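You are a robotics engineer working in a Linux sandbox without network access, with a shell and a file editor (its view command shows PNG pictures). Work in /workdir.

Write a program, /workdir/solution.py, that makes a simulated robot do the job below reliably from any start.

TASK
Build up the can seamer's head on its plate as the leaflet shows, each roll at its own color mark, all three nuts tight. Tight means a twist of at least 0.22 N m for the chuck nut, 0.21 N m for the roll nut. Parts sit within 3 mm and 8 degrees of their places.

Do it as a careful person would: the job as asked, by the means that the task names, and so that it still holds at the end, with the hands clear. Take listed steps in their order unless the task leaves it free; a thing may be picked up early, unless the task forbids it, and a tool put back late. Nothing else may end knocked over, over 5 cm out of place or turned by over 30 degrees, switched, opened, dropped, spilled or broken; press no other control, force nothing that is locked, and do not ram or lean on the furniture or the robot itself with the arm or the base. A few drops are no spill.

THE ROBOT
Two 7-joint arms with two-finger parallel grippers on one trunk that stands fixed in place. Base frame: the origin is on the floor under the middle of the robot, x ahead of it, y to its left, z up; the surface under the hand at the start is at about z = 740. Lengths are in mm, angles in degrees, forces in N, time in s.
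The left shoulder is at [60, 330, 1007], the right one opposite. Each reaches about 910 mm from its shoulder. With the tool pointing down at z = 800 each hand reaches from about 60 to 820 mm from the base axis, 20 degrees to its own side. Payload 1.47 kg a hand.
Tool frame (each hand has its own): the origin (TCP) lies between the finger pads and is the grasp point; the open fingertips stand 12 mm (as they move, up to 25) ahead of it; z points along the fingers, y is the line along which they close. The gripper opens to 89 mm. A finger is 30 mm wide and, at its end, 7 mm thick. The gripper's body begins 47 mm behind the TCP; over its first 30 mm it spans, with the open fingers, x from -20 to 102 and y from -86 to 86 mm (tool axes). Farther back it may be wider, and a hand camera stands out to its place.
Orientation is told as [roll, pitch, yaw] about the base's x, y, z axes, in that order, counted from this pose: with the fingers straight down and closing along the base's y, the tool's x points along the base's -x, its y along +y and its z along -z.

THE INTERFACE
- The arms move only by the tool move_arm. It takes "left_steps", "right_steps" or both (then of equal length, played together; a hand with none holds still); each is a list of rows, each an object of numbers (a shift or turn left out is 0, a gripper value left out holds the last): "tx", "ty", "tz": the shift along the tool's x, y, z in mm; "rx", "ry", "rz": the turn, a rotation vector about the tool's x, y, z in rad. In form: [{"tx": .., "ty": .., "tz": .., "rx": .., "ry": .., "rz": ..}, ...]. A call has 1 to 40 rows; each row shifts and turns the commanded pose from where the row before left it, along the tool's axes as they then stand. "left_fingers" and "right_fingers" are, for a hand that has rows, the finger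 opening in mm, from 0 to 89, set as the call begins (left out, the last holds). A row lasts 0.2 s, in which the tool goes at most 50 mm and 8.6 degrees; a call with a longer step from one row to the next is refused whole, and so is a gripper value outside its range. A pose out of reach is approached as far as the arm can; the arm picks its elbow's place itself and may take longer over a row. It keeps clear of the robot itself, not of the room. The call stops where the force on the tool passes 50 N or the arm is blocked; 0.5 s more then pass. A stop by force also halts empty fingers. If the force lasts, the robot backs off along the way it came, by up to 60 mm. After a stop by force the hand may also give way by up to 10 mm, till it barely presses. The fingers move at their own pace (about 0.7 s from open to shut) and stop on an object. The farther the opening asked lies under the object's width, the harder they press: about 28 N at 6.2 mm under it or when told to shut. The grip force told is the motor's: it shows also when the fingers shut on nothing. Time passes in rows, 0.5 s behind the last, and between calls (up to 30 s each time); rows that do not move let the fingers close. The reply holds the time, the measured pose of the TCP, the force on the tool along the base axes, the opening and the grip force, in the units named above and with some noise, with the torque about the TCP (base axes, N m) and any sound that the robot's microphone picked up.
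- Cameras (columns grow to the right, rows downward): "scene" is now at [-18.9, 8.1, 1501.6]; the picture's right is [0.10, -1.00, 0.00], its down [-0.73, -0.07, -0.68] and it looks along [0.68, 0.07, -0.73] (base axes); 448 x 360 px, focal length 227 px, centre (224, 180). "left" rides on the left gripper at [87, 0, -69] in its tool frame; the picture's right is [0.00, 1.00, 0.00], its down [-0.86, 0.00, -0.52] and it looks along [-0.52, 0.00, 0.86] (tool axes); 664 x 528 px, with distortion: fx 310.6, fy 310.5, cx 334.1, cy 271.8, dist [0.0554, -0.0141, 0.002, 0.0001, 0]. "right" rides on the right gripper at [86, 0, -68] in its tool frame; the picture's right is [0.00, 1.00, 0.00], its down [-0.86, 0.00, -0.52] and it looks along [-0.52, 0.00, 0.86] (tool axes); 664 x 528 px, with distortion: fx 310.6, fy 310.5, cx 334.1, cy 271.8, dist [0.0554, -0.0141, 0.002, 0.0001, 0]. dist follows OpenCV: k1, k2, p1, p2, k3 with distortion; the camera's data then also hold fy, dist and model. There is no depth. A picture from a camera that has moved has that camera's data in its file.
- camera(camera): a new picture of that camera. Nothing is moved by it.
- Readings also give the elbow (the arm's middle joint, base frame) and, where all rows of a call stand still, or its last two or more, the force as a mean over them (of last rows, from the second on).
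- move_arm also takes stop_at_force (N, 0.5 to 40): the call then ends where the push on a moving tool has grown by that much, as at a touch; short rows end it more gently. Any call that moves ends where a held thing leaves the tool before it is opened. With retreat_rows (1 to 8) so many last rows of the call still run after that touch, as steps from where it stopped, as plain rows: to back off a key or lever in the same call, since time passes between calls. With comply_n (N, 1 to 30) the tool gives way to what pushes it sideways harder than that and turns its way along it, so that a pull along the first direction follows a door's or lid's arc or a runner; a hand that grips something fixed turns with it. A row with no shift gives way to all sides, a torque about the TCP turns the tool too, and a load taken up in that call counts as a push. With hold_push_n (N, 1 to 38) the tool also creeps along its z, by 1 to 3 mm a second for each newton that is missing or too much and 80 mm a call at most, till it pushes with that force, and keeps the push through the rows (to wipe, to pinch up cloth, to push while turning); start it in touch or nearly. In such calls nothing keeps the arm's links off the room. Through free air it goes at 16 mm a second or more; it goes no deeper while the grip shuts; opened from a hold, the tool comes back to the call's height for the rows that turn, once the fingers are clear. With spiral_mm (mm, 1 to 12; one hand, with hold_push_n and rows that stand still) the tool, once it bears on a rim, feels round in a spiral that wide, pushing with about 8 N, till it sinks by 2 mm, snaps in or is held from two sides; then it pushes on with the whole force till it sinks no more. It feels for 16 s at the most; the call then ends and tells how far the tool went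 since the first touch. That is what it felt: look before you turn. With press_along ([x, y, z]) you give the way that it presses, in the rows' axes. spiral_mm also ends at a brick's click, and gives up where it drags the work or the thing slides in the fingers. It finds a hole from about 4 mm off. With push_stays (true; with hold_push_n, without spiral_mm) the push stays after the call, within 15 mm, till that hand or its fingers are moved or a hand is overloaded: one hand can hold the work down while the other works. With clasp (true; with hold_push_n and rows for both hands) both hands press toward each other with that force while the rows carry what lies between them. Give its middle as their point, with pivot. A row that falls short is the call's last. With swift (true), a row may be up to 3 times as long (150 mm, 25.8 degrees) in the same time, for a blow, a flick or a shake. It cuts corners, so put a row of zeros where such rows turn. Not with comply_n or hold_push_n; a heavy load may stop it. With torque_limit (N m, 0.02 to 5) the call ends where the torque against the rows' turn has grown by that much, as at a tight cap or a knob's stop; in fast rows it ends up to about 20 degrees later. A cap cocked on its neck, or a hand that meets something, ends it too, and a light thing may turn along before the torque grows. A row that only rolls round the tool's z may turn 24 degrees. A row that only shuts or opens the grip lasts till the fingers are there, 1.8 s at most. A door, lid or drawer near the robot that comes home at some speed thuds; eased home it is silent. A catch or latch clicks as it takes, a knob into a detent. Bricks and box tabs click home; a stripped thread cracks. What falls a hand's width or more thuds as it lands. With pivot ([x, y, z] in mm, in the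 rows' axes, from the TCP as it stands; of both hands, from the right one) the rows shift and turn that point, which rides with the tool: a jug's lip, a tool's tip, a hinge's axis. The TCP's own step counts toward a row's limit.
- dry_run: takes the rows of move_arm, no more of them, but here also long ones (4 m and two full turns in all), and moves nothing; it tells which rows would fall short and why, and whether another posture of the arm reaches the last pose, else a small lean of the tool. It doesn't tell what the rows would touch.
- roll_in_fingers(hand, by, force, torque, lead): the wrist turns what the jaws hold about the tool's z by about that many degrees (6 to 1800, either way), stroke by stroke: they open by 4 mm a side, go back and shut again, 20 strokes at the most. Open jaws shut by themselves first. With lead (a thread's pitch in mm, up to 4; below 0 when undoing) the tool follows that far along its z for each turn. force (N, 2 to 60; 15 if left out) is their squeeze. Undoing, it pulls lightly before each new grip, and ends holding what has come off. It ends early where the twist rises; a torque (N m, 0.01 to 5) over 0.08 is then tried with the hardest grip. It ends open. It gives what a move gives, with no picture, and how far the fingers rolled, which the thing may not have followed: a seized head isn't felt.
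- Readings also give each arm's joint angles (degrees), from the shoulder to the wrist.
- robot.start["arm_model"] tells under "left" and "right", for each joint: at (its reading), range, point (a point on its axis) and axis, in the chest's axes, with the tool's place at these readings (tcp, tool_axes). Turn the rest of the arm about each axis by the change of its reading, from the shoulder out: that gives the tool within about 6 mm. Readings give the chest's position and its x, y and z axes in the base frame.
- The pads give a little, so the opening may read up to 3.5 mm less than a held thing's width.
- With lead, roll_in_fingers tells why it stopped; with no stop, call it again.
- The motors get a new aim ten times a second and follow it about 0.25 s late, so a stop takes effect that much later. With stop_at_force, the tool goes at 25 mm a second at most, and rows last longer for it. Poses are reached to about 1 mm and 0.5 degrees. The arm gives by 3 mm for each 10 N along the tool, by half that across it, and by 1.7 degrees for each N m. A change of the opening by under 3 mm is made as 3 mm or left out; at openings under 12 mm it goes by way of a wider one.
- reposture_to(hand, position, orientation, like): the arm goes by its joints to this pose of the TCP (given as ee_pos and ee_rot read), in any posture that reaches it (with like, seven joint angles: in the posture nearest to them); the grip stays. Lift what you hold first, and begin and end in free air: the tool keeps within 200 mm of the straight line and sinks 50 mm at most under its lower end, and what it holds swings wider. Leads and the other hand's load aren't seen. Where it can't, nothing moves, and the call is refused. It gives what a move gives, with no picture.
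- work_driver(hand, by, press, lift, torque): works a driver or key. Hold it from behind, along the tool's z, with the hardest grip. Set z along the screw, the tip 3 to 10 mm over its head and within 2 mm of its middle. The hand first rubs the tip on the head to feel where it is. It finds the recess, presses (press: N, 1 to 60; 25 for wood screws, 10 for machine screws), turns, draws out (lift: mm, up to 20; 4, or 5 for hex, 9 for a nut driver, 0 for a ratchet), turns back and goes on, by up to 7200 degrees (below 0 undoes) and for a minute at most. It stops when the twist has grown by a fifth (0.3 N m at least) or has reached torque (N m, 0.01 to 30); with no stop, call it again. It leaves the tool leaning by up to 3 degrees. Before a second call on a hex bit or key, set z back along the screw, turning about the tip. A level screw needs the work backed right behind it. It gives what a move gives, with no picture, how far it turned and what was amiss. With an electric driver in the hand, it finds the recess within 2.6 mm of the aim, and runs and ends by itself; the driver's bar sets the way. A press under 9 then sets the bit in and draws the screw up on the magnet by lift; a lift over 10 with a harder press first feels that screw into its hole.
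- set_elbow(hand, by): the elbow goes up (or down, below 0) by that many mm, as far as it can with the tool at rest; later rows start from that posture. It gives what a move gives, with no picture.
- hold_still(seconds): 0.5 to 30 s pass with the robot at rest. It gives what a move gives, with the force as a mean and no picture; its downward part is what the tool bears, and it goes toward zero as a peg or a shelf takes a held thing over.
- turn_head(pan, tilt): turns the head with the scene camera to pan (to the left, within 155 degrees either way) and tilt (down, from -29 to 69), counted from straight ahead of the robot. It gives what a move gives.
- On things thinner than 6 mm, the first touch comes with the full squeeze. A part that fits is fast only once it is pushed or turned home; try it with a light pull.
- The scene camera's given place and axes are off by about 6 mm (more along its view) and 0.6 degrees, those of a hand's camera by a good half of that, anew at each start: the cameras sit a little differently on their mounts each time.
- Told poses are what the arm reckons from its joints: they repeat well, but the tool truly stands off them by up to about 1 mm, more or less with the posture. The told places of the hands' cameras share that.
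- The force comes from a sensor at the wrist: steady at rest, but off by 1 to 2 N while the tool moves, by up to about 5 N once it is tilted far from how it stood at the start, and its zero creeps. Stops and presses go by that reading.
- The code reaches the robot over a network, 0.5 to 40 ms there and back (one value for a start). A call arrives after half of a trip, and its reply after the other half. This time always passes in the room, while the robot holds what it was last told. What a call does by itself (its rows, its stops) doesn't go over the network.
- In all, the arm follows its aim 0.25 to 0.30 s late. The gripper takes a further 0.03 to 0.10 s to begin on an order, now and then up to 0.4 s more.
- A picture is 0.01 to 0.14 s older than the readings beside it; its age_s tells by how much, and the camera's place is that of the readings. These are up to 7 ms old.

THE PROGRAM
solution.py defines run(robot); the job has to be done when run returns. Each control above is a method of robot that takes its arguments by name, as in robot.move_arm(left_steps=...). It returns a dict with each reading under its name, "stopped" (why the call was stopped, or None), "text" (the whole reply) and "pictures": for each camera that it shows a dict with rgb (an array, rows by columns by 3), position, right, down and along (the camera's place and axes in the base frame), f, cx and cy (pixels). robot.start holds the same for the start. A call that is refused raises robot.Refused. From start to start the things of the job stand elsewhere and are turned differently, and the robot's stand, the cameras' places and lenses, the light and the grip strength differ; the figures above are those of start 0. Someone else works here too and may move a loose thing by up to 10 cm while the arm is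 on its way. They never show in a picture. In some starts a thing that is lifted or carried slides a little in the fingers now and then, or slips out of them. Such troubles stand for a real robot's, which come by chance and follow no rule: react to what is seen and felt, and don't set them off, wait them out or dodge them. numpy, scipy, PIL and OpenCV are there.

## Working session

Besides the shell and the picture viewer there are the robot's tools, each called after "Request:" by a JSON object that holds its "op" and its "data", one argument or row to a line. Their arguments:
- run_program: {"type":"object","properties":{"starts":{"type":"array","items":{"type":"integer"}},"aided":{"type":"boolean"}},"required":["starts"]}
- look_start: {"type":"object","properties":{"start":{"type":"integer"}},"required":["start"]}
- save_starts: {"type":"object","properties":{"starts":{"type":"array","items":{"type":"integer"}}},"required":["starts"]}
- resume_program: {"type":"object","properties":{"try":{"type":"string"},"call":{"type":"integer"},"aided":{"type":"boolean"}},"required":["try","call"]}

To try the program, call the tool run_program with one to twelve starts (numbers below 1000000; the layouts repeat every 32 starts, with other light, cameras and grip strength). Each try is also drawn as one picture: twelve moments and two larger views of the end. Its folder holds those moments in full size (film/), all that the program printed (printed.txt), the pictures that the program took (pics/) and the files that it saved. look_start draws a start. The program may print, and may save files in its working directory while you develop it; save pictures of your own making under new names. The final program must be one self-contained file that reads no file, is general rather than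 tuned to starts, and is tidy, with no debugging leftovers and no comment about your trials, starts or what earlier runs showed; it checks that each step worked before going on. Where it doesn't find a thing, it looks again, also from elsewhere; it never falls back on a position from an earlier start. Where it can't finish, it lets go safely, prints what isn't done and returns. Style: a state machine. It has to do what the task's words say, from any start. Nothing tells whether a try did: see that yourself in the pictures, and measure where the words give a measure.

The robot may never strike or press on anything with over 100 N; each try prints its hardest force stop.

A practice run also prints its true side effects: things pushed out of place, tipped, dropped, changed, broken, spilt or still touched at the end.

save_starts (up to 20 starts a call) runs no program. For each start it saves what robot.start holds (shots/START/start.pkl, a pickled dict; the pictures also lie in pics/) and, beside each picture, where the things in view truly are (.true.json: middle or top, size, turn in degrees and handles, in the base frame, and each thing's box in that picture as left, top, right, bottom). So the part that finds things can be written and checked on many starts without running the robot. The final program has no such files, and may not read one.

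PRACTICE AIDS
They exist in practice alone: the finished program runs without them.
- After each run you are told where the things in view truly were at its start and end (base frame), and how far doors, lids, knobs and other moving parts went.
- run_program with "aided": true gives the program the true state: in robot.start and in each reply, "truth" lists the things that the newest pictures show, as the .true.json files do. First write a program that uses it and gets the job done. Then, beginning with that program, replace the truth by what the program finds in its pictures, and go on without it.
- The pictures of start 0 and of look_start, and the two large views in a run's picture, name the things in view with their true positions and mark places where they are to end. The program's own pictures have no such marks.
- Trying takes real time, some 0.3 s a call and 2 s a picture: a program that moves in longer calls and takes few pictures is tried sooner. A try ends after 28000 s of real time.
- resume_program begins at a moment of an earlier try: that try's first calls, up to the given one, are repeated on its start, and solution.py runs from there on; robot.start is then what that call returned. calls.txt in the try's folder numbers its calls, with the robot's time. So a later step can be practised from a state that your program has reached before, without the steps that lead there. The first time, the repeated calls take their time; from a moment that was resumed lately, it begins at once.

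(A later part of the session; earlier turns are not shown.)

```bash
cd /workdir; cat src/e_job.py
```

```text
# ------------------------------------------------------------- state machine

TIGHTEN_TO = 0.30      # N m, as far as the grip allows
TWIST_DOUBT = 0.025    # N m, of the wrist's reading
SEATED = 3.0           # how far above its seat a part may seem to be
PATIENCE = 70          # states that one step may pass through


class State(Enum):
    SURVEY = auto()
    CHOOSE = auto()
    SEARCH = auto()
    APPROACH = auto()
    PICK = auto()
    SET_DOWN = auto()
    FIT = auto()
    CHECK = auto()
    TIGHTEN = auto()
    RECOVER = auto()
    FINISH = auto()
    END = auto()


class Job:
    """Each state is the method of that name; it does its work, checks it and returns the next state."""

    def __init__(self, robot):
        self.robot = robot
        self.arms = [Arm(robot, "left"), Arm(robot, "right")]
        self.arm = None            # the one at work; the other is parked
        self.leaflet = None
        self.todo, self.done = leaflet_steps(1), []
        self.loose = []            # parts believed to lie about
        self.upset = set()         # shapes of the parts that may have fallen over
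        self.phantoms = []         # parts that were not there on a closer look
        self.grip = None
        self.on_post = None        # the present step's part, once it has been let go there
        self.last_place = None     # where the part that is wanted was last known to be
        self.twist = None          # that the present nut has borne, once it has been turned
        self.effort = 0

    def run(self):
        state = State.SURVEY
        while state is not State.END:
            self.effort += 1
            if self.effort > PATIENCE:
                state = State.FINISH
            try:
                state = getattr(self, state.name.lower())()
            except (Dropped, Hindered, self.robot.Refused, cv2.error, np.linalg.LinAlgError) as trouble:
                print(f"{state.name}: {trouble}")
                state = State.END if state is State.FINISH else State.RECOVER
        for step in self.todo:
            print(f"Not done: the {step.shape.name}" + (", screwed on tight" if step.pitch else ""))
        if not self.todo:
            print("The head is built up and its three nuts are tight.")

    # -- what is known of the table

    def fixtures(self, plate=None):
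        plate = self.arm.plate if plate is None else plate
        things = [Thing(PLATE, plate), Thing(PEDESTAL, plate), self.leaflet]
        return things + [Thing(step.shape, step.pose(plate)) for step in self.done]

    def obstacles(self, but=None):
        return ([(thing, 6.0 if thing is self.leaflet else 0.0) for thing in self.fixtures()]
                + [(part, 2.5) for part in self.loose if part is not but])

    def take_in(self, view):
        """Brings the list of loose parts up to date with a picture; returns the parts in it."""
        wanted = list(dict.fromkeys(step.shape for step in self.todo))
        fixtures = self.fixtures() + [other.hand for other in self.arms if other is not self.arm]
        fixtures += [self.arm.load] if self.arm.held else []
        seen = list(filter(None, [refind(view, part, fixtures) for part in self.loose if part.astray]))
        seen += [part for part in find_parts(view, wanted, self.upset, fixtures + seen)
                 if sum(part.apart(phantom) < 15 for phantom in self.phantoms) < 2]
        hidden = []
        for known in [part for part in self.loose if part.shape in wanted]:
            near = [part for part in seen if part.apart(known) < 20]
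            for part in near:
                if part.shape.two_faced and part.pose[:3, 2] @ known.pose[:3, 2] < -0.5:
                    part.pose = part.flipped().pose
            if near:
                continue
            twin = refind(view, known, fixtures)
            if twin:
                seen.append(twin)
            elif not is_gone(view, known, fixtures + seen):
                hidden.append(known)
        self.loose = seen + hidden
        return seen

    def take_in_stray(self, views, shape):
        """Looks under the hand for a part that may have come to rest anyhow; returns whether it is there."""
        plate, placed = Thing(PLATE, self.arm.plate), [part for part in self.loose if part.shape is not shape]
        while stray := find_stray(views, shape, self.arm.pose[:2, 3], plate, self.fixtures() + placed):
            same = [part for part in self.loose if part not in placed and not part.astray and part.matches(stray)]
            if not same:
                self.loose = [stray] + [part for part in self.loose if part in placed or part.apart(stray) > 22]
                return True
            placed += same
        return False

    def use(self, arm):
        if self.arm and (self.arm is not arm or arm.is_contorted):
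            self.park(self.arm)
        self.arm = arm

    def park(self, arm):
        y = arm.shoulder[1] if arm.plate is None else arm.plate[1, 3] + 420 * arm.sign
        aside = arm.facing(np.array([590, y, 1000]), np.clip(arm.winding, -130, 130))
        try:
            arm.travel(aside, None if arm.held else WIDE_OPEN)
        except Hindered:
            if np.linalg.norm(arm.pose[:3, 3] - aside[:3, 3]) > 150:
                raise
        arm.set_posture()

    def look_from(self, x, y, z, wrist, pitch=0.0):
        arm = self.arm
        arm.travel(arm.within_reach(arm.facing(np.array([x, y, z]), wrist, pitch), 25), WIDE_OPEN)
        return arm.look()

    # -- survey

    def survey(self):
        """Finds the plate, its marks, the leaflet and the parts, and sets both hand cameras true."""
        self.arm = None
        for arm in self.arms:
            self.park(arm)
        picture = self.robot.camera(camera="scene")["pictures"]["scene"]
        plate = find_plate(View(picture, camera_pose(picture)), (620, 0), 330)
        votes, sights = 0, []
        for arm in self.arms:
            self.use(arm)
            plate, views = self.face_plate(plate)
            if plate is None:
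                return State.FINISH
            self.calibrate(plate, views)
            votes += sum(gold_side(view, plate) for view in views)
            leaflet = find_leaflet(views[0], plate)
            if leaflet and (self.leaflet is None or leaflet.score > self.leaflet.score):
                self.leaflet = leaflet
            sights += views
        if not votes or self.leaflet is None:
            self.effort += PATIENCE // 3
            return State.SURVEY
        self.todo = leaflet_steps(np.sign(votes))
        for view in sights:
            self.take_in(view)
        return State.CHOOSE

    def face_plate(self, guess):
        """Looks at the plate's front; without a guess, or if that is wrong, along the whole table."""
        spots = [guess.pose[:2, 3]] if guess else []
        for x, y in spots + [(640, 0), (640, 200 * self.arm.sign), (500, 0)]:
            view = self.look_from(x - 125, y + 30 * self.arm.sign, 1010, -145 * self.arm.sign, -20)
            plate = find_plate(view, (x, y), 220)
            if plate and fit_edges([view], plate, [10, 10, 0, 0, 0, 3], (10, 6, 4, 3, 2)) > 0.15:
                return plate, [view]
        return None, []

    def calibrate(self, plate, views):
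        """Sees the plate from all round to fix its pose and the camera's mount, and feels its height."""
        arm, mount_slack = self.arm, [6, 6, 6, 0.6, 0.6, 0.6]
        x, y = plate.pose[:2, 3] - 30 * unit(plate.pose[:2, 3] - arm.shoulder[:2])
        for wrist, pitch in ((-140, -6), (-55, 0), (35, 6), (125, 0)):
            views.append(self.look_from(x, y, 945, wrist * arm.sign, pitch))
            fit_edges(views, plate, [6, 6, 0, 0, 0, 1], (14, 10, 6, 4), mount_slack=mount_slack)
        corner = carry(plate.pose, [-46, 86 * arm.sign, 15 + tip_reach(0)])
        above = arm.at_level(tool_pose(corner, bearing(plate.pose[:, 0]) + 180), TRAVEL_LEVEL)
        arm.travel(above, 0)
        arm.glide(pose_at(corner, above[:3, :3]), pace=12)
        if not arm.feel_to(shifted(arm.aim, -23 * UP), 4, 0.8):
            raise Hindered("the plate is not where it seemed")
        error = carry(arm.pose, [0, 0, tip_reach(0)])[2] - PLATE_TOP
        if abs(error) > 8:
            raise Hindered("something is in the way on the plate")
        arm.height_error += error
        arm.aim = shifted(arm.aim, -error * UP)
        for view in views:
            view.lower(error)
        for x, aside, pitch in ((630, 300, -10), (490, 260, 0)):
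            views.append(self.look_from(x, plate.pose[1, 3] + aside * arm.sign, 1000, 130 * arm.sign, pitch))
        if fit_edges(views, plate, [3, 3, 0, 0, 0, 1], (8, 6, 4, 3, 2, 2, 1.5), mount_slack=mount_slack) < 0.4:
            raise Hindered("the plate's pictures don't agree")
        arm.mount, arm.plate = views[0].mount, plate.pose

    # -- fetching a part

    def choose(self):
        """Picks the part and the grip for the next step; one that lies on the plate comes first."""
        if not self.todo:
            return State.FINISH
        step = self.todo[0]
        parts = [part for part in self.loose if part.shape is step.shape]
        if not parts:
            return State.SEARCH
        parts = [part for part in parts if part.middle[2] > PLATE_TOP] or parts
        fixed = self.obstacles()[:len(self.fixtures())]
        neighbours = [part for part in self.loose if part not in parts and part.apart(parts[0]) < 130]
        # Where no proper grip fits, a rough one may; else a neighbour has to make room.
        for plan, candidates in ((partial(plan_grip, step=step, mounted=fixed), parts), (plan_rough_grip, parts),
                                 (plan_grip, sorted(neighbours, key=parts[0].apart)[:1])):
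            grips = [plan(self.arms, part, self.obstacles(part)) for part in candidates]
            self.grip = min(grips, key=lambda grip: grip.cost, default=Grip(np.inf))
            if self.grip.arm:
                return State.APPROACH
        self.last_place = parts[0].middle
        self.loose = [part for part in self.loose if part not in parts]
        return State.SEARCH

    def search(self):
        """Looks over the table from many places, beginning where the part was last known to be."""
        shape, middle = self.todo[0].shape, self.arm.plate[:3, 3]
        start = middle if self.last_place is None else self.last_place
        spots = [start] + sorted((middle + [x, y, 0] for x in (-190, 30) for y in (-340, -120, 120, 340)),
                                 key=lambda spot: np.linalg.norm(spot - start))
        self.effort += 5
        for x, y, _ in spots:
            self.use(self.arms[0] if y > middle[1] / 2 else self.arms[1])
            x, y = np.clip(x, 440, 760), np.clip(y, middle[1] - 380, middle[1] + 380)
            views, found = [], False
            for wrist in sorted((-120, 0, 120), key=lambda wrist: abs(wrist - self.arm.winding)):
                views.append(self.look_from(x, y, 960, wrist))
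                found |= any(part.shape is shape for part in self.take_in(views[-1]))
                if found and shape not in self.upset:
                    return State.CHOOSE
            if (shape in self.upset and self.take_in_stray(views, shape)) or found:
                return State.CHOOSE
        self.upset.add(shape)
        return State.SEARCH

    def approach(self):
        """Goes over the part and makes sure that it, and the room round it, are still there."""
        grip = self.grip
        self.use(grip.arm)
        arm, tool = self.arm, grip.part.pose @ grip.tool
        above = arm.at_level(tool, LOOK_LEVEL)
        if clearance(carry(above, hand_skin(WIDE_OPEN)), self.obstacles(grip.part)) < 10:
            above = arm.within_reach(arm.at_level(tool, TRAVEL_LEVEL), 2)
        arm.travel(above, WIDE_OPEN)
        known, self.last_place = grip.part, grip.part.middle
        seen = [part for part in self.take_in(arm.look()) if part.shape is known.shape and part.apart(known) < 8]
        if not seen:
            self.loose = [part for part in self.loose if part is not known]
            self.phantoms.append(known)
            return State.CHOOSE
        part, tool = seen[0], shifted(tool, seen[0].middle - known.middle)
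        grip.part, grip.tool = part, inverse(part.pose) @ tool
        spun = wrapped(bearing(part.pose[:, 0]) - bearing(known.pose[:, 0]), part.shape.period or 1)
        turned = max(abs(spun), angle_between(part.pose[:3, 2], known.pose[:3, 2])) > 10
        blocked = np.isinf(pose_cost(arm, tool, grip.girth + grip.play, self.obstacles(part)))
        return State.CHOOSE if turned or blocked else State.PICK

    def pick(self):
        """Comes down round the part, shuts the fingers, checks the width and lifts."""
        arm, grip, part = self.arm, self.grip, self.grip.part
        tool = part.pose @ grip.tool
        arm.glide(shifted(tool, (arm.aim[2, 3] - tool[2, 3]) * UP), fingers=grip.girth + grip.play)
        if arm.feel_to(tool, 8, 4):
            if arm.pose[2, 3] > tool[2, 3] + 2.5:
                arm.failures.append(tool)
                raise Hindered("the fingers met something on the way down")
            arm.move([shifted(arm.aim, 2 * UP)])
        arm.set_fingers(0)
        width = float(arm.read("gripper_width"))
        if not -grip.doubt < width - grip.girth < 2.5:
            arm.set_fingers(grip.girth + grip.play)
            arm.failures.append(tool)
            raise Hindered(f"the fingers missed the {part.shape.name}")
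        self.loose = [other for other in self.loose if other is not part]
        held = Thing(part.shape, inverse(arm.pose) @ part.pose)
        arm.held = Thing(part.shape, shifted(held.pose, held.middle * [0, -1, 0]))
        arm.girth = min(grip.girth, width + 4)
        self.on_post, self.twist = None, None
        arm.rise()
        return State.FIT if grip.direct else State.SET_DOWN

    def see_load(self, view):
        """Measures how the part sits in the fingers; returns whether that could be told."""
        arm, load = self.arm, self.arm.load
        found = fit_held(view, load, arm.pose[:3, :3], self.fixtures()) > 0.35
        if found:
            arm.held = Thing(load.shape, inverse(arm.pose) @ load.pose)
        return found

    def set_down(self):
        """Puts the part on a free spot, as near to upright as the hand can turn it, to be taken afresh."""
        arm = self.arm
        place = self.todo[0].pose(arm.plate)[:3, 3]
        taker = max(self.arms, key=lambda other: other.slack(other.facing(place, 0)))
        for _ in range(4):
            tool = plan_set_down(arm, taker, self.obstacles())
            if tool is None:
                tool = self.grip.part.pose @ self.grip.tool   # back to where it came from
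                break
            arm.travel(arm.at_level(tool, TRAVEL_LEVEL))
            tilt, view = arm.load.tilt, arm.look()
            self.see_load(view)
            self.take_in(view)
            tool = arm.at_level(tool, TABLE + 1.5)
            room = clearance(carry(tool, arm.held.skin), self.obstacles())
            cost = best_release(arm, [tool], self.obstacles())[1]
            if abs(arm.load.tilt - tilt) < 6 and room > 8 and np.isfinite(cost):
                break
        arm.travel(arm.at_level(tool, TRAVEL_LEVEL))
        arm.feel_to(shifted(tool, 8 * UP), 6, 4) or arm.feel_to(shifted(tool, -7 * UP), 4, 1.2)
        self.loose.insert(0, arm.load.settled())
        arm.let_go(APPROACH_PLAY[0])
        arm.rise()
        return State.CHOOSE

    # -- mounting it

    def see_plate(self, view, part):
        """The plate's pose as it shows in one picture, past a part."""
        plate = Thing(PLATE, self.arm.plate)
        fit_edges([view], plate, [1, 1, 0, 0, 0, 0.2], (4, 3, 2, 2), others=self.fixtures()[2:] + [part])
        return plate.pose

    def fit(self):
        """Lines the part up over its post by eye, then lowers it by feel."""
        arm, step = self.arm, self.todo[0]
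        seats = [step.pose(arm.plate) @ pose_at([0, 0, 0], turn(spin)) for spin in alike_turns(step.shape)]
        for _ in range(4):
            tool, cost = best_release(arm, [seat @ inverse(arm.held.pose) for seat in seats], self.obstacles())
            if np.isinf(cost):
                return State.SET_DOWN
            seat, above = inverse(arm.plate) @ tool @ arm.held.pose, arm.at_level(tool, TRAVEL_LEVEL)
            arm.travel(above)
            view = arm.look()
            if not self.see_load(view):
                return State.SET_DOWN
            tool = self.see_plate(view, arm.load) @ seat @ inverse(arm.held.pose)
            if (gap(tool, above) < 3 and angle_between(tool[:3, 2], above[:3, 2]) < 3
                    and np.isfinite(best_release(arm, [tool], self.obstacles())[1])):
                break
        else:
            return State.SET_DOWN
        rim = step.post - step.seat
        arm.glide(shifted(tool, (arm.aim[2, 3] - tool[2, 3]) * UP), shifted(tool, (rim + 5) * UP), pace=10)
        self.lower(tool, step.ledge - step.seat - 3.5)
        if arm.pose[2, 3] - tool[2, 3] > rim - 3.5:
            arm.rise()
            self.effort += 2
            return State.FIT if self.effort % 3 else State.SET_DOWN
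        self.on_post = arm.load
        arm.let_go(RELEASE_PLAY)
        return State.CHECK

    def lower(self, tool, near_enough):
        """Lowers the held part toward a tool pose, feeling round where it catches on the way."""
        arm = self.arm
        for presses_left in (2, 1, 0):
            arm.feel_to(shifted(arm.aim, (tool[2, 3] - 1.5 - arm.aim[2, 3]) * UP), 8, 2)
            if arm.pose[2, 3] - tool[2, 3] < near_enough or not presses_left:
                return
            arm.press_down([arm.aim] * 3, 12, spiral_mm=3)
            if arm.held.shape.period and arm.pose[2, 3] - tool[2, 3] > near_enough:
                twists = [pose_at([0, 0, 0], turn(angle)) for angle in (2, 4, 6, 4, 2, 0, -2, -4, -6, -4, -2, 0)]
                arm.press_down([arm.load.pose @ twist @ inverse(arm.held.pose) for twist in twists], 10, comply_n=3)

    def see_post(self):
        """The present step's part as it sits on its post, or None."""
        arm, step = self.arm, self.todo[0]
        arm.rise()
        arm.set_fingers(WIDE_OPEN)
        for attempt in range(3):
            if attempt:
                wrist = arm.winding
                view = self.look_from(*step.pose(arm.plate)[:2, 3], 900, wrist + (100 if wrist < 40 else -190))
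            else:
                view = arm.look()
            seat = step.pose(self.see_plate(view, Thing(step.shape, step.pose(arm.plate))))
            part = fit_on_post(view, step.shape, seat, step.post - step.seat, self.fixtures())
            if part:
                return part
        return None

    def check(self):
        """Sees whether the part that was let go is on its seat, or for a nut on its thread; else takes it off."""
        step, part = self.todo[0], self.see_post()
        self.on_post = part
        if part is None:
            self.last_place = step.pose(self.arm.plate)[:3, 3]
            self.upset.add(step.shape)
            return State.SEARCH
        height = part.pose[2, 3] - PLATE_TOP
        seated = height < step.seat + SEATED
        if seated and (not step.pitch or (self.twist or 0) > step.twist + TWIST_DOUBT):
            return self.step_done()
        if seated and self.twist is None:
            # Only a nut that is the wrong way up slides past its thread.
            part = part.flipped()
            self.upset.add(step.shape)
        elif step.pitch and height < step.post - 2:
            return State.TIGHTEN
        self.grip = plan_grip([self.arm], part, self.obstacles(), step, self.obstacles())
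        if self.grip.arm is None:
            return State.FINISH
        self.arm.travel(self.arm.at_level(part.pose @ self.grip.tool, TRAVEL_LEVEL))
        return State.PICK

    def step_done(self):
        self.done.append(self.todo.pop(0))
        if self.twist:
            print(f"The {self.done[-1].shape.name} is tight: it bore {self.twist:.2f} N m.")
        self.on_post, self.last_place, self.twist, self.effort = None, None, None, 0
        self.phantoms.clear()
        for arm in self.arms:
            arm.failures.clear()
        return State.CHOOSE

    def tighten(self):
        """Runs the nut down its thread; it is done once it is on its seat and holds against the twist."""
        step, nut = self.todo[0], self.on_post
        self.use(max(self.arms, key=lambda arm: min(40, arm.slack(arm.facing(nut.pose[:3, 3], 0))) + (arm is self.arm)))
        arm = self.arm
        place = pose_at([*step.pose(arm.plate)[:2, 3], nut.pose[2, 3]])
        grips = [place @ grip_on(step.shape, arm.heading(place[:3, 3]) + 180, lean) for lean in range(5)]
        tool = next((grip for grip in grips if arm.slack(grip) > 5), grips[-1])
        arm.travel(arm.within_reach(arm.at_level(tool, TRAVEL_LEVEL), 2), step.shape.girth + 12)
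        if arm.feel_to(tool, 8, 3):
            raise Hindered("the fingers met something on the way to the nut")
        self.twist, left = 0.0, nut.pose[2, 3] - PLATE_TOP - step.seat
        arm.note(self.robot.roll_in_fingers(hand=arm.side, by=360 * float(np.clip(left / step.pitch + 1.5, 1.5, 5)),
                                            force=15, torque=step.twist + 0.05, lead=step.pitch))
        if left < SEATED:
            self.twist = self.feel_twist(step.shape)
        return State.CHECK

    def feel_twist(self, shape):
        """Turns the nut on, a degree at a time, in the hardest grip; returns the most twist that it bore."""
        arm, twist = self.arm, 0.0
        idle = arm.read("wrist_torque")[2]
        arm.set_fingers(0)
        for _ in range(32):
            arm.move([arm.aim @ pose_at([0, 0, 0], turn(angle)) for angle in (0.5, 1.0)])
            twist = max(twist, arm.read("wrist_torque")[2] - idle)
            if twist > TIGHTEN_TO:
                break
        arm.set_fingers(shape.girth + 12)
        return twist

    # -- after trouble, and the end

    def recover(self):
        """Gets clear after a drop or a stopped move and takes the work up again."""
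        arm = self.arm
        if arm is None or self.leaflet is None or any(other.plate is None for other in self.arms):
            self.effort += PATIENCE // 4
            return State.SURVEY
        if arm.held and arm.is_empty():
            self.upset.add(arm.held.shape)
            if gap(arm.pose, self.todo[0].pose(arm.plate)) < 40:
                self.on_post = arm.load
            self.last_place, arm.held = arm.pose[:3, 3], None
        arm.rise()
        if len(arm.failures) > 2 or arm.is_contorted:
            self.park(arm)
        if arm.held:
            return State.SET_DOWN
        if self.on_post:
            return State.CHECK
        self.robot.hold_still(seconds=2)
        return State.SEARCH

    def finish(self):
        """Puts down what is still held and takes the hands clear."""
        if self.arm and self.arm.held:
            self.set_down()
        if self.arm:
            self.park(self.arm)
        return State.END


def run(robot):
    Job(robot).run()
```

```bash
cd /workdir; cat src/d_plan.py src/z_debug.py dev/lib.py
```

```text
# ------------------------------------------------------------------ planning

YAWS = range(0, 360, 10)
PITCHES = range(-35, 81, 5)   # below these the camera would meet the table, above them the wrist
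APPROACH_PLAY = (14, 7)   # how much wider than a part the fingers come down: roomy, narrow
RELEASE_PLAY = 7


@dataclass(eq=False)
class Step:
    """One part of the leaflet's sequence, with heights counted from the plate's top."""
    shape: Shape
    y: float
    seat: float
    ledge: float         # the lowest edge on which it can catch
    post: float
    pitch: float = 0.0   # of a nut's thread
    twist: float = 0.0   # at which a nut is tight, in N m

    def pose(self, plate):
        return plate @ pose_at([0, self.y, self.seat])


def leaflet_steps(gold):
    """The leaflet's sequence; gold is the side of the plate, +1 for the left, that bears the gold mark."""
    steps = [Step(SPACER, 0, 0, 17.5, 55), Step(CHUCK, 0, 19, 35.4, 55), Step(CHUCK_NUT, 0, 36, 55, 55, 1.5, 0.22)]
    for shapes, *measures in (((ARM, ARM), 0, 18.5, 24), ((BUSHING, BUSHING), 14, 43, 60),
                              ((GOLD_ROLL, BLUE_ROLL), 18.5, 37, 60), ((COLLAR, COLLAR), 37, 43, 60),
                              ((ROLL_NUT, ROLL_NUT), 45, 60, 60, 1.25, 0.21)):
        steps += [Step(shape, side * STUD_Y, *measures) for shape, side in zip(shapes, (gold, -gold))]
    return steps


@dataclass(eq=False)
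class Grip:
    """A way to take a part: by which arm, how, and whether it can go straight onto the plate so."""
    cost: float
    arm: Arm = None
    part: Thing = None
    tool: np.ndarray = None   # in the part's frame
    girth: float = 0.0
    play: float = 0.0
    direct: bool = False
    doubt: float = 4.0        # how much narrower the part may turn out


def clearance(points, obstacles):
    """Least distance from the points to any of the obstacles, each less its margin."""
    least = 20.0
    for obstacle, margin in obstacles:
        near = points[np.linalg.norm(points - obstacle.pose[:3, 3], axis=1) < obstacle.shape.extent + 20]
        if len(near):
            least = min(least, obstacle.distance(near).min() - margin)
    return least


def pose_cost(arm, tool, opening, obstacles):
    """How awkward it is to come straight down to a tool pose; infinite if it can't be done."""
    slack = min(arm.slack(tool), arm.slack(shifted(tool, (TRAVEL_LEVEL + 40 - tool[2, 3]) * UP)))
    wrist = abs(arm.wrist(tool))
    across = arm.sign * (arm.plate[1, 3] - tool[1, 3])
    inward = tool[:2, 2] @ unit(arm.shoulder[:2] - tool[:2, 3])
    if slack < 2 or wrist > WRIST_RANGE or across > 200 or inward > 0.6:
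        return np.inf
    points = carry(tool, hand_skin(round(min(opening, WIDE_OPEN))))
    room = 3 * clearance(points, obstacles)
    if room < 3 or points[:, 2].min() < TABLE + 1:
        return np.inf
    room = min(room, *(clearance(points + height * UP, obstacles) for height in (6, 22, 45)))
    if room < 1:
        return np.inf
    cramped = 400 - np.linalg.norm((carry(tool, WRIST) - arm.shoulder)[:2])
    failed = sum(gap(tool, other) < 10 and np.trace(tool[:3, :3].T @ other[:3, :3]) > 2.9 for other in arm.failures)
    return (0.5 * max(0, 22 - slack) + 0.1 * max(0, wrist - 110) + 0.1 * max(0, cramped) + 40 * max(0, inward - 0.3)
            + 2 * max(0, 9 - room) + 0.005 * wrist + 25 * failed)


def yaw_costs(arm, shape, pose, tilt, play, obstacles):
    return np.array([pose_cost(arm, pose @ grip_on(shape, yaw, tilt), shape.girth + play, obstacles) for yaw in YAWS])


def alike_turns(shape):
    """The turns about its axis that leave a part fitting its place."""
    return range(0, 360, int(shape.period) or YAWS.step)


def plan_grip(arms, part, around, step=None, mounted=None):
    """The best grip on a loose part; with a step, preferably one that also suits its place on the plate."""
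    if part.tilt > 12:
        return plan_turning(arms, part, around)
    shape, best = part.shape, Grip(np.inf)
    # An arm is steadiest when the fingers close along its length.
    style = 3 * np.abs(np.cos(np.radians(YAWS))) if shape is ARM else np.zeros(len(YAWS))
    for tilt, play, arm in product(sorted(range(-35, 36, 5), key=abs), APPROACH_PLAY, arms):
        basic = 0.8 * abs(tilt) + (APPROACH_PLAY[0] - play)
        if basic >= best.cost:
            continue
        taking = basic + style + yaw_costs(arm, shape, part.pose, tilt, play, around)
        options = [(taking + 30, False)]
        if step and not part.astray and abs(tilt) <= 10 and np.isfinite(taking).any():
            placing = yaw_costs(arm, shape, step.pose(arm.plate), tilt, RELEASE_PLAY, mounted)
            placing = np.min([np.roll(placing, spin // YAWS.step) for spin in alike_turns(shape)], 0)
            options.append((taking + placing, True))
        for costs, direct in options:
            if costs.min() < best.cost:
                tool = grip_on(shape, YAWS[costs.argmin()], tilt)
                best = Grip(costs.min(), arm, part, tool, shape.girth, play, direct)
    return best


def landing_cost(held, girth, pitch):
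    """How poor it is to let a part, posed in the tool frame, go on the table from a hand at this pitch."""
    tool = tool_pose([0, 0, 0], 0, pitch)
    part = Thing(held.shape, tool @ held.pose)
    drop = max(0, part.skin[:, 2].min() - (hand_skin(round(girth)) @ tool[2, :3]).min())
    # From a small tilt it falls upright; from its side it takes one more turn.
    outcomes = [(part.tilt / 8) ** 2 + max(0, part.tilt - 62) ** 2]
    outcomes += [50 + ((part.tilt - rest) / 3) ** 2 for rest in part.shape.rests if rest < 180]
    return min(outcomes) + (pitch / 20) ** 2 + (drop / 3) ** 2


def turning_grips(part):
    """Grips across a tipped part's handle, as cost and tool pose, the best first."""
    handle, grips = part.shape.handle, []
    girth, floor = round(2 * handle.half[0]), part.skin[:, 2].min()
    line = carry(part.pose, handle.centre + np.linspace(-1, 1, 15)[:, None] * handle.half[2] * UP)
    for facing, pitch, aside, depth in product((0, 180), PITCHES, range(-10, 11, 2), (3, 5, 8, 11)):
        axes = tool_pose([0, 0, 0], bearing(part.pose[:, 2]) + facing, pitch)[:3, :3]
        tool = pose_at(line.mean(0) + axes @ [aside, 0, depth - tip_reach(girth)], axes)
        local = carry(inverse(tool), line)
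        on_pads = np.mean((np.abs(local[:, 0]) < 14) & (local[:, 2] < tip_reach(girth) - 1))
        if on_pads > 0.6 and carry(tool, hand_skin(girth))[:, 2].min() > floor + 1.5:
            held = Thing(part.shape, inverse(tool) @ part.pose)
            landing = min(landing_cost(held, girth, after) for after in PITCHES)
            grips.append((landing + (pitch / 20) ** 2 + (aside / 5) ** 2 + (11 - depth) / 2 + 20 * (1 - on_pads), tool))
    return sorted(grips, key=lambda grip: grip[0])


def plan_turning(arms, part, around):
    """The best grip by which to turn a tipped part toward upright, about the line along which the fingers close."""
    girth, best = 2 * part.shape.handle.half[0], Grip(np.inf)
    spins = YAWS[::2] if part.rest == 180 else (0, -12, 12, -24, 24, -36, 36)
    for (basic, level), spin, play, arm in product(turning_grips(part), spins, APPROACH_PLAY, arms):
        basic += APPROACH_PLAY[0] - play + (0 if part.rest == 180 else abs(spin) / 2)
        if basic < best.cost:
            grip = pose_at([0, 0, 0], turn(spin)) @ inverse(part.pose) @ level
            cost = basic + pose_cost(arm, part.pose @ grip, girth + play, around + [(part, 0.0)])
            if cost < best.cost:
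                best = Grip(cost, arm, part, grip, girth, play)
    return best


def rough_grips(part):
    """Grips from above on a part in any attitude, as cost, tool pose and width, the best first."""
    points = carry(part.pose, np.vstack([solid.skin(2.5) for solid in part.shape.solids])) - part.middle
    grips = []
    for yaw, pitch, aside, depth in product(YAWS, (-25, 0, 25), range(-24, 25, 8), range(-20, 13, 4)):
        axes = tool_pose([0, 0, 0], yaw, pitch)[:3, :3]
        local = points @ axes - [aside, 0, depth]
        between = local[(np.abs(local[:, 0]) < 15) & (local[:, 2] < 0) & (local[:, 2] > -37)]
        low, high = (between[:, 1].min(), between[:, 1].max()) if len(between) else (0, 0)
        if 7 < high - low < 70:
            one, other = (between[np.abs(between[:, 1] - side) < 1].mean(0) for side in (low, high))
            skew = np.linalg.norm((one - other)[::2]) / (high - low)
            bite = min(-one[2], -other[2], 15 - abs(one[0]), 15 - abs(other[0]))
            if skew < 0.5 and bite > 2:
                lever = abs((one[0] + other[0]) / 2 + aside)
                tool = pose_at(part.middle + axes @ [aside, (low + high) / 2, depth - tip_reach(high - low)], axes)
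                grips.append((60 * skew ** 2 + 3 * max(0, 6 - bite) + lever / 2 + (pitch / 15) ** 2, tool, high - low))
    return sorted(grips, key=lambda grip: grip[0])


def plan_rough_grip(arms, part, around):
    """Any grip that will lift a part out of an awkward place."""
    best = Grip(np.inf)
    for (basic, tool, width), play, arm in product(rough_grips(part), APPROACH_PLAY, arms):
        basic += APPROACH_PLAY[0] - play
        if basic < best.cost:
            cost = basic + pose_cost(arm, tool, width + play, around + [(part, 0.0)])
            if cost < best.cost:
                best = Grip(cost, arm, part, inverse(part.pose) @ tool, width, play, doubt=width / 2)
    return best


def best_release(arm, tools, obstacles):
    """The least awkward of some tool poses in which to let the held part go, and its cost."""
    costs = [pose_cost(arm, tool, arm.girth + RELEASE_PLAY, obstacles) + 0.02 * abs(arm.wrist(tool) - arm.winding)
             for tool in tools]
    return tools[np.argmin(costs)], min(costs)


def plan_set_down(arm, taker, obstacles):
    """A tool pose that puts the held part on a roomy spot of the table, in easy reach of the taker; or None."""
    spots = np.array([[x, arm.plate[1, 3] + y, TABLE] for x, y in product(range(400, 700, 20), range(-300, 301, 20))])
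    room = np.min([obstacle.distance(spots + 4 * UP) for obstacle, _ in obstacles], 0)
    room -= arm.held.shape.solids[0].half[0]
    costs = np.maximum(0, 75 - room) + 0.03 * np.linalg.norm(spots - arm.pose[:3, 3], axis=1)
    for user in (arm, taker):
        costs += np.maximum(0, np.abs(np.linalg.norm(spots[:, :2] - user.shoulder[:2], axis=1) - 530) - 110)
        costs += np.maximum(0, user.sign * (user.plate[1, 3] - spots[:, 1]) - 150)
    best, least = None, np.inf
    for pitch, index in product(PITCHES, np.argsort(costs)[:40:2]):
        basic = landing_cost(arm.held, arm.girth, pitch) + 0.3 * costs[index]
        if basic < least and room[index] > 15:
            level = arm.at_level(tool_pose(spots[index], 0, pitch), TABLE + 1.5)
            tool, cost = best_release(arm, [tool_pose(level[:3, 3], yaw, pitch) for yaw in YAWS[::2]], obstacles)
            if basic + cost < least:
                best, least = tool, basic + cost
    return best


# ---- practice only
import pickle as _pk, time as _tm, traceback as _tb, sys as _sys
_L=open('debug.txt','w'); _T={'truth':None,'clock':0,'n':0,'job':None,'pic':0}; _REC=[]
np.set_printoptions(precision=2,suppress=True,linewidth=250)
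def _log(*a): print(*a,file=_L,flush=True)
class _Spy:
    def __init__(s,r): s.r=r; s.start=r.start; s.Refused=r.Refused
    def __getattr__(s,name):
        def call(**k):
            out=getattr(s.r,name)(**k); _T['n']+=1; _T['clock']=out.get('clock',_T['clock'])
            if out.get('truth'): _T['truth']=out['truth']
            _REC.append((name,k,{a:b for a,b in out.items() if a!='pictures'}))
            if name=='camera':
                _T['pic']=_T['n']; t=[(x['name'],x['centre'],x['tilt'],x['yaw']) for x in out.get('truth') or [] if x.get('tilt',0)>3 and x['name']!='leaflet']
                if t: _log('  TILTED',t)
                return out
            if name=='hold_still': return out
            h=k.get('hand') or ('left' if 'left_steps' in k else 'right'); fr=_sys._getframe(1); who=[]
            while fr and len(who)<3: who.append(fr.f_code.co_name); fr=fr.f_back
            _log('    #%d t%.0f'%(_T['n'],_T['clock']),'<'.join(w for w in who if w not in('move','w')),h[0],{a:(len(b) if 'steps' in a else b) for a,b in k.items() if a not in('hand','press_along')},out[h+'_ee_pos'],out[h+'_ee_rot'],'w',out[h+'_gripper_width'],'F',out[h+'_wrist_force'],'T',out[h+'_wrist_torque'],'J',np.round(out[h+'_joint angles']).astype(int).tolist(),(out['stopped'] or '').replace('; the commanded pose now lies on the row\'s line, as far along as the tool got','').replace('the force on the tool changed by as much as was asked','TOUCH'),{a:b for a,b in out.items() if not a.startswith(('left_','right_','chest','head')) and 'allow a turn' not in a and 'stopped in' not in a and a not in('text','pictures','stopped','clock','truth')} or '')
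            return out
        return call
def _wrap(name):
    f=getattr(Job,name)
    def w(self):
        _log('%s %s #%d t%.0f'%(name.upper(),self.todo[0].shape.name if self.todo else '',_T['n'],_T['clock']))
        try: return f(self)
        except Exception as e: _log('  !!',type(e).__name__,e); raise
        finally:
            if name=='choose' and self.grip and self.grip.arm and self.todo: g=self.grip; _log('  grip',g.arm.side,g.part.shape.name,g.part.pose[:3,3],'cost %.0f'%g.cost,angles_of(g.part.pose@g.tool),g.direct,'ROUGH %.0f'%g.girth if g.doubt!=4 else '')
            if name=='survey': [_log('  cal',a.side,'herr %.2f'%a.height_error,a.mount,a.plate is not None and (a.plate[:2,3],round(bearing(a.plate[:,0]),2))) for a in self.arms]; _log('  loose',len(self.loose),[(p.shape.name,p.pose[:2,3].round().tolist()) for p in self.loose])
    setattr(Job,name,w)
for _s in State:
    if _s is not State.END: _wrap(_s.name.lower())
_FITS=[]
def _keep(kind,view,things,others): _FITS.append((kind,_T['pic'],view.told,view.mount,[(b.shape.name,b.pose,m,2*abs(b.shape.solids[3].centre[1])-7) for b,m in view.blockers],[(t.shape.name,t.pose) for t in things],[(t.shape.name,t.pose) for t in others]))
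_fh=fit_held
def fit_held(view,part,axes,others):
    p0=part.pose; s=_fh(view,part,axes,others); d=(part.pose[:3,3]-p0[:3,3])@axes; r=np.degrees(Rotation.from_matrix(part.pose[:3,:3]@p0[:3,:3].T).as_rotvec())@axes
    _log('  held #%d sup %.2f'%(_T['pic'],s),d,r); _keep('held',view,[part,Thing(part.shape,p0)],others); return s
_fp=fit_on_post
def fit_on_post(view,shape,seat,travel,others):
    p=_fp(view,shape,seat,travel,others); q=p or Thing(shape,seat); _log('  post #%d sup %.2f'%(_T['pic'],q.score),q.pose[:3,3]-seat[:3,3]); _keep('post',view,[q,Thing(shape,seat)],others); return p
_fe=fit_edges
def fit_edges(views,thing,*a,**k):
    p0=thing.pose; s=_fe(views,thing,*a,**k)
    if thing.shape is PLATE and 'others' in k: _log('  plate sup %.2f'%s,(thing.pose-p0)[:2,3]); _keep('plate',views[0],[thing],k['others'])
    return s
_fd=find_parts
def find_parts(view,shapes,tumbled,fixtures):
    ps=_fd(view,shapes,tumbled,fixtures); _log('  seen #%d'%_T['pic'],[(p.shape.name,*p.middle[:2].round().astype(int).tolist(),*([('T%d'%round(p.tilt),round(bearing(p.pose[:,2])))] if p.rest else []),round(float(p.score),2)) for p in ps]); _keep('parts',view,ps,fixtures); return ps
_fs=find_stray
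def find_stray(*a):
    p=_fs(*a); _log('  stray',p and (p.shape.name,p.middle.round(),round(p.tilt),round(p.score,2))); return p
_tt=Job.feel_twist
def _tw(self,shape): t=_tt(self,shape); _log('  twist %.3f'%t); return t
Job.feel_twist=_tw
def run(robot):
    j=Job(_Spy(robot))
    try: j.run()
    except Exception: _log(_tb.format_exc()); print(_tb.format_exc()[-700:])
    _pk.dump((_REC,_FITS),open('rec.pkl','wb')); print('calls',_T['n'],'t',_T['clock'])
import glob,json,os,sys,time,types
_src=''.join(open(f).read() for f in sorted(glob.glob('/workdir/src/[a-y]_*.py')))
open('/workdir/dev/main.py','w').write(_src)
from main import *
import main
PARTS = (SPACER, CHUCK, CHUCK_NUT, ARM, BUSHING, GOLD_ROLL, BLUE_ROLL, COLLAR, ROLL_NUT)
R0=np.diag([-1.,1,-1])
def pic(f):
    f=f.replace('.png',''); d=json.load(open(f+'.json')); d['rgb']=cv2.imread(f+'.png')[:,:,::-1].copy(); return d
def tour(st):
    D=f'/workdir/runs/007_start{st}/'; L=[json.loads(l) for l in open(D+'log.jsonl')]
    fs=[f for f in sorted(glob.glob(D+'pics/*.png')) if '/000_' not in f]; out={'left':[],'right':[]}
    for f,l in zip(fs,L):
        T=pose_at(l['pos'],Rotation.from_euler('xyz',l['rot'],degrees=True).as_matrix()@R0)
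        d=pic(f); v=View(d,camera_pose(d),blockers=[(Thing(hand_shape(89),T),2.5)]); v.tool=T; v.truth=l['truth']; v.f=f; out[l['h']].append(v)
    d=pic(D+'pics/000_scene'); out['scene']=View(d,camera_pose(d)); return out
TOURS=[1,2,4,6,7,8,10,11,12,13]
def draw(v,things,half=None,n=400,others=(),C=None):
    th=things[0]; C=carry(th.pose,[0,0,th.shape.height/3]) if C is None else C; c=v.project(C)
    h=(half or th.shape.solids[0].half[:2].max()*1.35+12)*310/np.linalg.norm(v.eye-C); s=n/(2*h)
    M=np.array([[-s,0,n/2+s*c[0]],[0,-s,n/2+s*c[1]]]); im=cv2.warpAffine(v.image,M,(n,n),flags=cv2.INTER_CUBIC)
    im=(255*(np.clip(im,0,255)/255)**.75).astype(np.uint8)
    for th in things:
        P,_=th.edges(v.eye,max(1.5,4*np.linalg.norm(v.eye-C)/310),v.blockers+[(o,0) for o in list(others)+things if o is not th])
        for a in v.project(carry(th.pose,P)): cv2.circle(im,tuple((M@[*a,1]*16).astype(int).tolist()),14,(0,255,255),-1,cv2.LINE_AA,4)
    return im
def sheet(ims,cols,f='/workdir/pics/a.png'):
    ims=list(ims)
    while len(ims)%cols: ims.append(ims[0]*0)
    cv2.imwrite(f,np.vstack([np.hstack(ims[i:i+cols]) for i in range(0,len(ims),cols)])[:,:,::-1])
np.set_printoptions(precision=2,suppress=True,linewidth=200)
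NAME={'chuck spacer':SPACER,'seaming chuck':CHUCK,'chuck nut':CHUCK_NUT,'roll arm':ARM,'bronze bushing':BUSHING,'gold seaming roll':GOLD_ROLL,'blue seaming roll':BLUE_ROLL,'thrust collar':COLLAR,'roll nut':ROLL_NUT}
import pickle
def truths(ts):
    out=[]
    for t in ts:
        if t['name'] in NAME:
            s=NAME[t['name']]; p=pose_at([*t['centre'][:2],t['foot_top_z'][0]],turn(t['yaw']+90))
            if not any(gap(p,o.pose)<3 and o.shape is s for o in out): out.append(Thing(s,p))
    return out
def caltour(st):
    t=tour(st); cal=pickle.load(open('/workdir/dev/cal2.pkl','rb'))
    if st==6: t['right']=t['right'][1:]
    for h in('left','right'):
        for v in t[h]: v.told=v.tool@cal[st,h][2]; v.remount(cal[st,h][0])
    ts=[x for h in('left','right') for v in t[h] for x in (v.truth or [])]
    lf=[x for x in ts if x['name']=='leaflet'][0]; R=turn(lf['yaw']+90)
    t['leaflet']=Thing(LEAFLET,pose_at([*(np.array(lf['centre'])-R[:,0]*96.5)[:2],740],R@turn(LEAFLET_LEAN,[0,1,0])))
    t['parts']=truths(ts); t['plate']=Thing(PLATE,cal[st,'left'][1]); return t
SH={s.name:s for s in (*PARTS,PLATE,PEDESTAL,LEAFLET)}
def load(run):
    D='/workdir/runs/'+run+'/'; R,F=pickle.load(open(D+'rec.pkl','rb'))
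    fs=[f for f in sorted(glob.glob(D+'pics/*.png'),key=lambda f:int(f.split('/')[-1].split('_')[0])) if '/000_' not in f]
    ns=[i+1 for i,r in enumerate(R) if r[0]=='camera']; files=dict(zip(ns,fs)); out=[]
    eyes={n:np.array(json.load(open(f[:-4]+'.json'))['position']) for n,f in files.items()}
    for kind,n,told,mount,bl,things,others in F:
        if np.linalg.norm(eyes[n]-told[:3,3])>9: n=min((k for k in eyes if k<=n),key=lambda k:np.linalg.norm(eyes[k]-told[:3,3]))
        out.append(types.SimpleNamespace(kind=kind,n=n,f=files[n],told=told,mount=mount,run=run,reply=R[n-1][2],side=R[n-1][1]['camera'],
            blockers=[(Thing(hand_shape(round(w)),p),m) for _,p,m,w in bl],things=[Thing(SH[s],p) for s,p in things],
            others=[Thing(SH[s] if s in SH else hand_shape(89),p) for s,p in others]))
    return R,out
def view(e): return View(pic(e.f),e.told,e.mount,e.blockers)
```

```bash
cd /workdir; cat src/c_motion.py; cat dev/inject.py; cat dev/inject2.py
```

```text
# -------------------------------------------------------------------- motion

FINGERS_DOWN = np.diag([-1.0, 1.0, -1.0])
WIDE_OPEN = 89
TRAVEL_LEVEL = PLATE_TOP + 72   # above everything that can stand on the plate
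LOOK_LEVEL = TABLE + 72         # above everything that can stand on the table
WRIST = [0, 0, -247]            # in the tool frame
WRIST_RANGE = 148.0             # either way from the camera facing away from the shoulder


class Dropped(Exception):
    """The part is no longer between the fingers."""


class Hindered(Exception):
    """A move did not end where it should."""


def tool_pose(position, yaw, pitch=0.0, roll=0.0):
    return pose_at(position, Rotation.from_euler("xyz", [roll, pitch, yaw], degrees=True).as_matrix() @ FINGERS_DOWN)


def angles_of(pose):
    """Yaw, pitch and roll of a tool pose."""
    return Rotation.from_matrix(pose[:3, :3] @ FINGERS_DOWN).as_euler("xyz", degrees=True)[::-1].copy()


def grip_on(shape, yaw, tilt):
    """The tool's pose in a part's frame; a tilted hand takes it nearer to the pads' lower corner."""
    axes, lean = tool_pose([0, 0, 0], yaw, tilt)[:3, :3], np.sin(np.radians(tilt))
    aside = np.clip(25 * lean, -8, 8)
    tips = shape.tips + (15 - abs(aside)) * abs(lean)
    return pose_at(tips * UP + axes @ [aside, 0, -tip_reach(shape.girth)], axes)


def eased(count):
    """Shares of a way, one a row, that start and end gently."""
    steps = np.minimum(np.minimum(np.arange(1, count + 1), np.arange(count, 0, -1)), 3)
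    return np.cumsum(steps) / steps.sum()


class Arm:
    """One arm with its gripper and camera."""

    def __init__(self, robot, side):
        self.robot, self.side = robot, side
        self.sign = 1 if side == "left" else -1
        self.shoulder = np.array([60.0, 330.0 * self.sign, 1007.0])
        self.reading = robot.start
        self.height_error = 0.0    # of the told poses
        self.mount = np.zeros(6)
        self.plate = None          # the plate's pose as this arm finds it
        self.held = None           # the part in the fingers, posed in the tool frame
        self.girth = 0.0           # its width there
        self.failures = []         # tool poses that were tried in vain
        self.aim = self.pose
        self.camera = inverse(self.pose) @ camera_pose(robot.start["pictures"][side])

    def read(self, name):
        return np.array(self.reading[f"{self.side}_{name}"], float)

    @property
    def pose(self):
        return tool_pose(self.read("ee_pos") - self.height_error * UP, *self.read("ee_rot")[::-1])

    @property
    def hand(self):
        return Thing(hand_shape(round(float(self.read("gripper_width")))), self.pose)

    @property
    def load(self):
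        return Thing(self.held.shape, self.pose @ self.held.pose)

    def look(self):
        picture = self.robot.camera(camera=self.side)["pictures"][self.side]
        return View(picture, self.pose @ self.camera, self.mount, [(self.hand, 1.0)])

    def heading(self, position):
        return bearing(position[:2] - self.shoulder[:2])

    def wrist(self, pose):
        """How far a pose turns the wrist from the middle of its range."""
        return wrapped(angles_of(pose)[0] - self.heading(pose[:3, 3]) - 180)

    def facing(self, position, wrist, pitch=0.0):
        return tool_pose(position, self.heading(position) + 180 + wrist, pitch)

    def slack(self, pose):
        """How much farther the arm could stretch at a pose."""
        back = self.shoulder - carry(pose, WRIST)
        along = back @ pose[:3, 2]
        return 648.9 - np.hypot(along, np.sqrt(back @ back - along ** 2) - 76)

    def within_reach(self, pose, margin):
        """The pose, drawn toward the shoulder as far as needed."""
        inward = unit((self.shoulder - pose[:3, 3]) * [1, 1, 0])
        return shifted(pose, inward * 1.1 * max(0.0, margin - self.slack(pose)))

    def at_level(self, pose, level):
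        """The pose, raised or lowered till the lowest point of the hand and its load is at a level."""
        lowest = carry(pose, hand_skin(20))[:, 2].min()
        if self.held:
            lowest = min(lowest, carry(pose, self.held.skin)[:, 2].min())
        return shifted(pose, (level - lowest) * UP)

    def note(self, reply, trust=1.0):
        """Takes in a reply; trust is how far the commanded pose is drawn to the measured one."""
        self.reading = reply
        error = inverse(self.aim) @ self.pose
        if reply["stopped"]:
            trust = 1.0
        spin = Rotation.from_matrix(error[:3, :3]).as_rotvec()
        self.aim = self.aim @ pose_at(trust * error[:3, 3], Rotation.from_rotvec(trust * spin).as_matrix())
        if self.held and self.is_empty():
            raise Dropped(f"the {self.held.shape.name} slipped out")

    def is_empty(self):
        return self.read("gripper_width") < self.girth / 2 - 1

    def move(self, poses, trust=0.0, fingers=None, **options):
        """Runs through poses, one a row; returns why it stopped early, if it did."""
        if fingers is not None:
            options[f"{self.side}_fingers"] = float(fingers)
        for start in range(0, len(poses), 40):
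            rows, aim = [], self.aim
            for pose in poses[start:start + 40]:
                step, aim = inverse(aim) @ pose, pose
                values = np.r_[step[:3, 3], Rotation.from_matrix(step[:3, :3]).as_rotvec()].round(6)
                rows.append(dict(zip(("tx", "ty", "tz", "rx", "ry", "rz"), values.tolist())))
            reply = self.robot.move_arm(**{f"{self.side}_steps": rows}, **options)
            self.aim = aim
            self.note(reply, trust if start + 40 >= len(poses) else 0.0)
            if reply["stopped"]:
                return reply["stopped"]
        return None

    def set_fingers(self, opening):
        self.move([self.aim], fingers=min(opening, WIDE_OPEN))

    def line(self, start, end, start_wrist, pace):
        """Eased poses along a straight line, with the wrist turning the way that stays in its range."""
        first, last = angles_of(start), angles_of(end)
        first[0] = self.heading(start[:3, 3]) + 180 + start_wrist
        last[0] = self.heading(end[:3, 3]) + 180 + self.wrist(end)
        shift, swing = end[:3, 3] - start[:3, 3], last - first
        shares = eased(int(max(np.linalg.norm(shift) / pace, np.linalg.norm(swing) / 7.8)) + 3)
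        margin = min(self.slack(start), self.slack(end), 15)
        return [self.within_reach(tool_pose(start[:3, 3] + share * shift, *(first + share * swing)), margin)
                for share in shares] + [end]

    @property
    def winding(self):
        """The wrist's present turn, which may be over half a round."""
        joint = self.sign * self.read("joint angles")[6]
        return joint + wrapped(self.wrist(self.aim) - joint)

    def glide(self, *waypoints, pace=36.0, fingers=None):
        """Moves through free air."""
        poses, start, wrist = [], self.aim, self.winding
        for end in waypoints:
            poses += self.line(start, end, wrist, pace)
            start, wrist = end, self.wrist(end)
        stopped = self.move(poses + [start], 0.4, fingers)
        if stopped or np.linalg.norm(self.pose[:3, 3] - start[:3, 3]) > 4 or abs(self.wrist(self.pose) - wrist) > 4:
            self.aim = self.pose
            self.failures.append(start)
            raise Hindered(stopped or "the arm fell short")

    def rise(self):
        """Straight up to the travel level, if below it."""
        for _ in range(2):
            height = self.at_level(self.pose, TRAVEL_LEVEL)[2, 3] - self.pose[2, 3]
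            if height > 3:
                shares = [*eased(int(height / 20) + 3), 1]
                if self.move([shifted(self.aim, share * height * UP) for share in shares], 1.0):
                    raise Hindered("the hand could not rise")

    def travel(self, target, fingers=None):
        """Up, over everything and down to a pose."""
        self.rise()
        above = self.at_level(target, TRAVEL_LEVEL)
        self.glide(*([above, target] if above[2, 3] > target[2, 3] + 3 else [target]), fingers=fingers)

    def feel_to(self, target, force, pace):
        """Moves slowly in a straight line; returns whether it was stopped by a touch."""
        shift = target[:3, 3] - self.aim[:3, 3]
        count = int(np.linalg.norm(shift) / pace) + 1
        poses = [shifted(target, -shift * left / count) for left in range(count - 1, -1, -1)]
        return bool(self.move(poses, stop_at_force=force))

    def press_down(self, poses, force, **options):
        """Keeps a downward push through the poses."""
        self.move(poses, 1.0, hold_push_n=force, press_along=(-UP @ self.aim[:3, :3]).tolist(), **options)

    def let_go(self, play):
        self.held = None
        self.set_fingers(self.girth + play)

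    @property
    def is_contorted(self):
        """Whether the shoulder or the wrist has folded over to its other side."""
        _, _, twist, _, roll, _, _ = self.read("joint angles")
        return max(abs(twist), abs(roll)) > 95

    def set_posture(self):
        """Brings the elbow up and the upper arm to lean forward, far from the ends of the joints."""
        _, lean, twist = self.read("joint angles")[:3]
        if lean < 0 or abs(twist) > 45 or self.is_contorted:
            like = [-self.sign * self.heading(self.pose[:3, 3]), 15, 0, 95, 0, 70, self.sign * self.wrist(self.pose)]
            self.note(self.robot.reposture_to(hand=self.side, position=self.read("ee_pos").tolist(),
                                              orientation=self.read("ee_rot").tolist(), like=[float(a) for a in like]))

# ---- practice only: drops made on purpose, to try the recovery
import random as _rn
_pick=Job.pick; _hit=set(); _R=_rn.Random()
def _inj(self):
    nxt=_pick(self); arm=self.arm; k=len(self.done)
    if k in _hit or _R.random()>INJECT_P or self.grip.part.rest: return nxt
    _hit.add(k); tool=plan_set_down(arm,arm,self.obstacles())
    if tool is None: return nxt
    _log('INJECT',arm.held.shape.name)
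    arm.travel(arm.at_level(arm.facing(tool[:3,3],_R.uniform(-30,30),_R.uniform(*INJECT_PITCH)),TRAVEL_LEVEL))
    arm.glide(shifted(arm.aim,-_R.uniform(20,50)*UP))
    held=arm.held; arm.held=None; arm.set_fingers(arm.girth+25); arm.set_fingers(0); arm.held=held
    raise Dropped('injected')
Job.pick=_inj

# ---- practice only: drops made on purpose near and over the plate, to try the recovery
import random as _rn
_pick=Job.pick; _hit=set(); _R=_rn.Random()
def _inj(self):
    nxt=_pick(self); arm=self.arm; k=len(self.done)
    if k in _hit or nxt is not State.FIT: return nxt
    _hit.add(k)
    if _R.random()>INJECT_P: return nxt
    place=self.todo[0].pose(arm.plate)[:3,3]; way=unit((arm.pose[:3,3]-place)*[1,1,0])
    spot=place+way*_R.uniform(5,90)
    _log('INJECT',arm.held.shape.name,(spot-arm.plate[:3,3])[:2].round())
    arm.travel(arm.within_reach(arm.at_level(arm.facing(spot,np.clip(arm.winding,-130,130),angles_of(arm.pose)[1]),TRAVEL_LEVEL),10))
    held=arm.held; arm.held=None; arm.set_fingers(arm.girth+25); arm.set_fingers(0); arm.held=held
    raise Dropped('injected')
Job.pick=_inj
```

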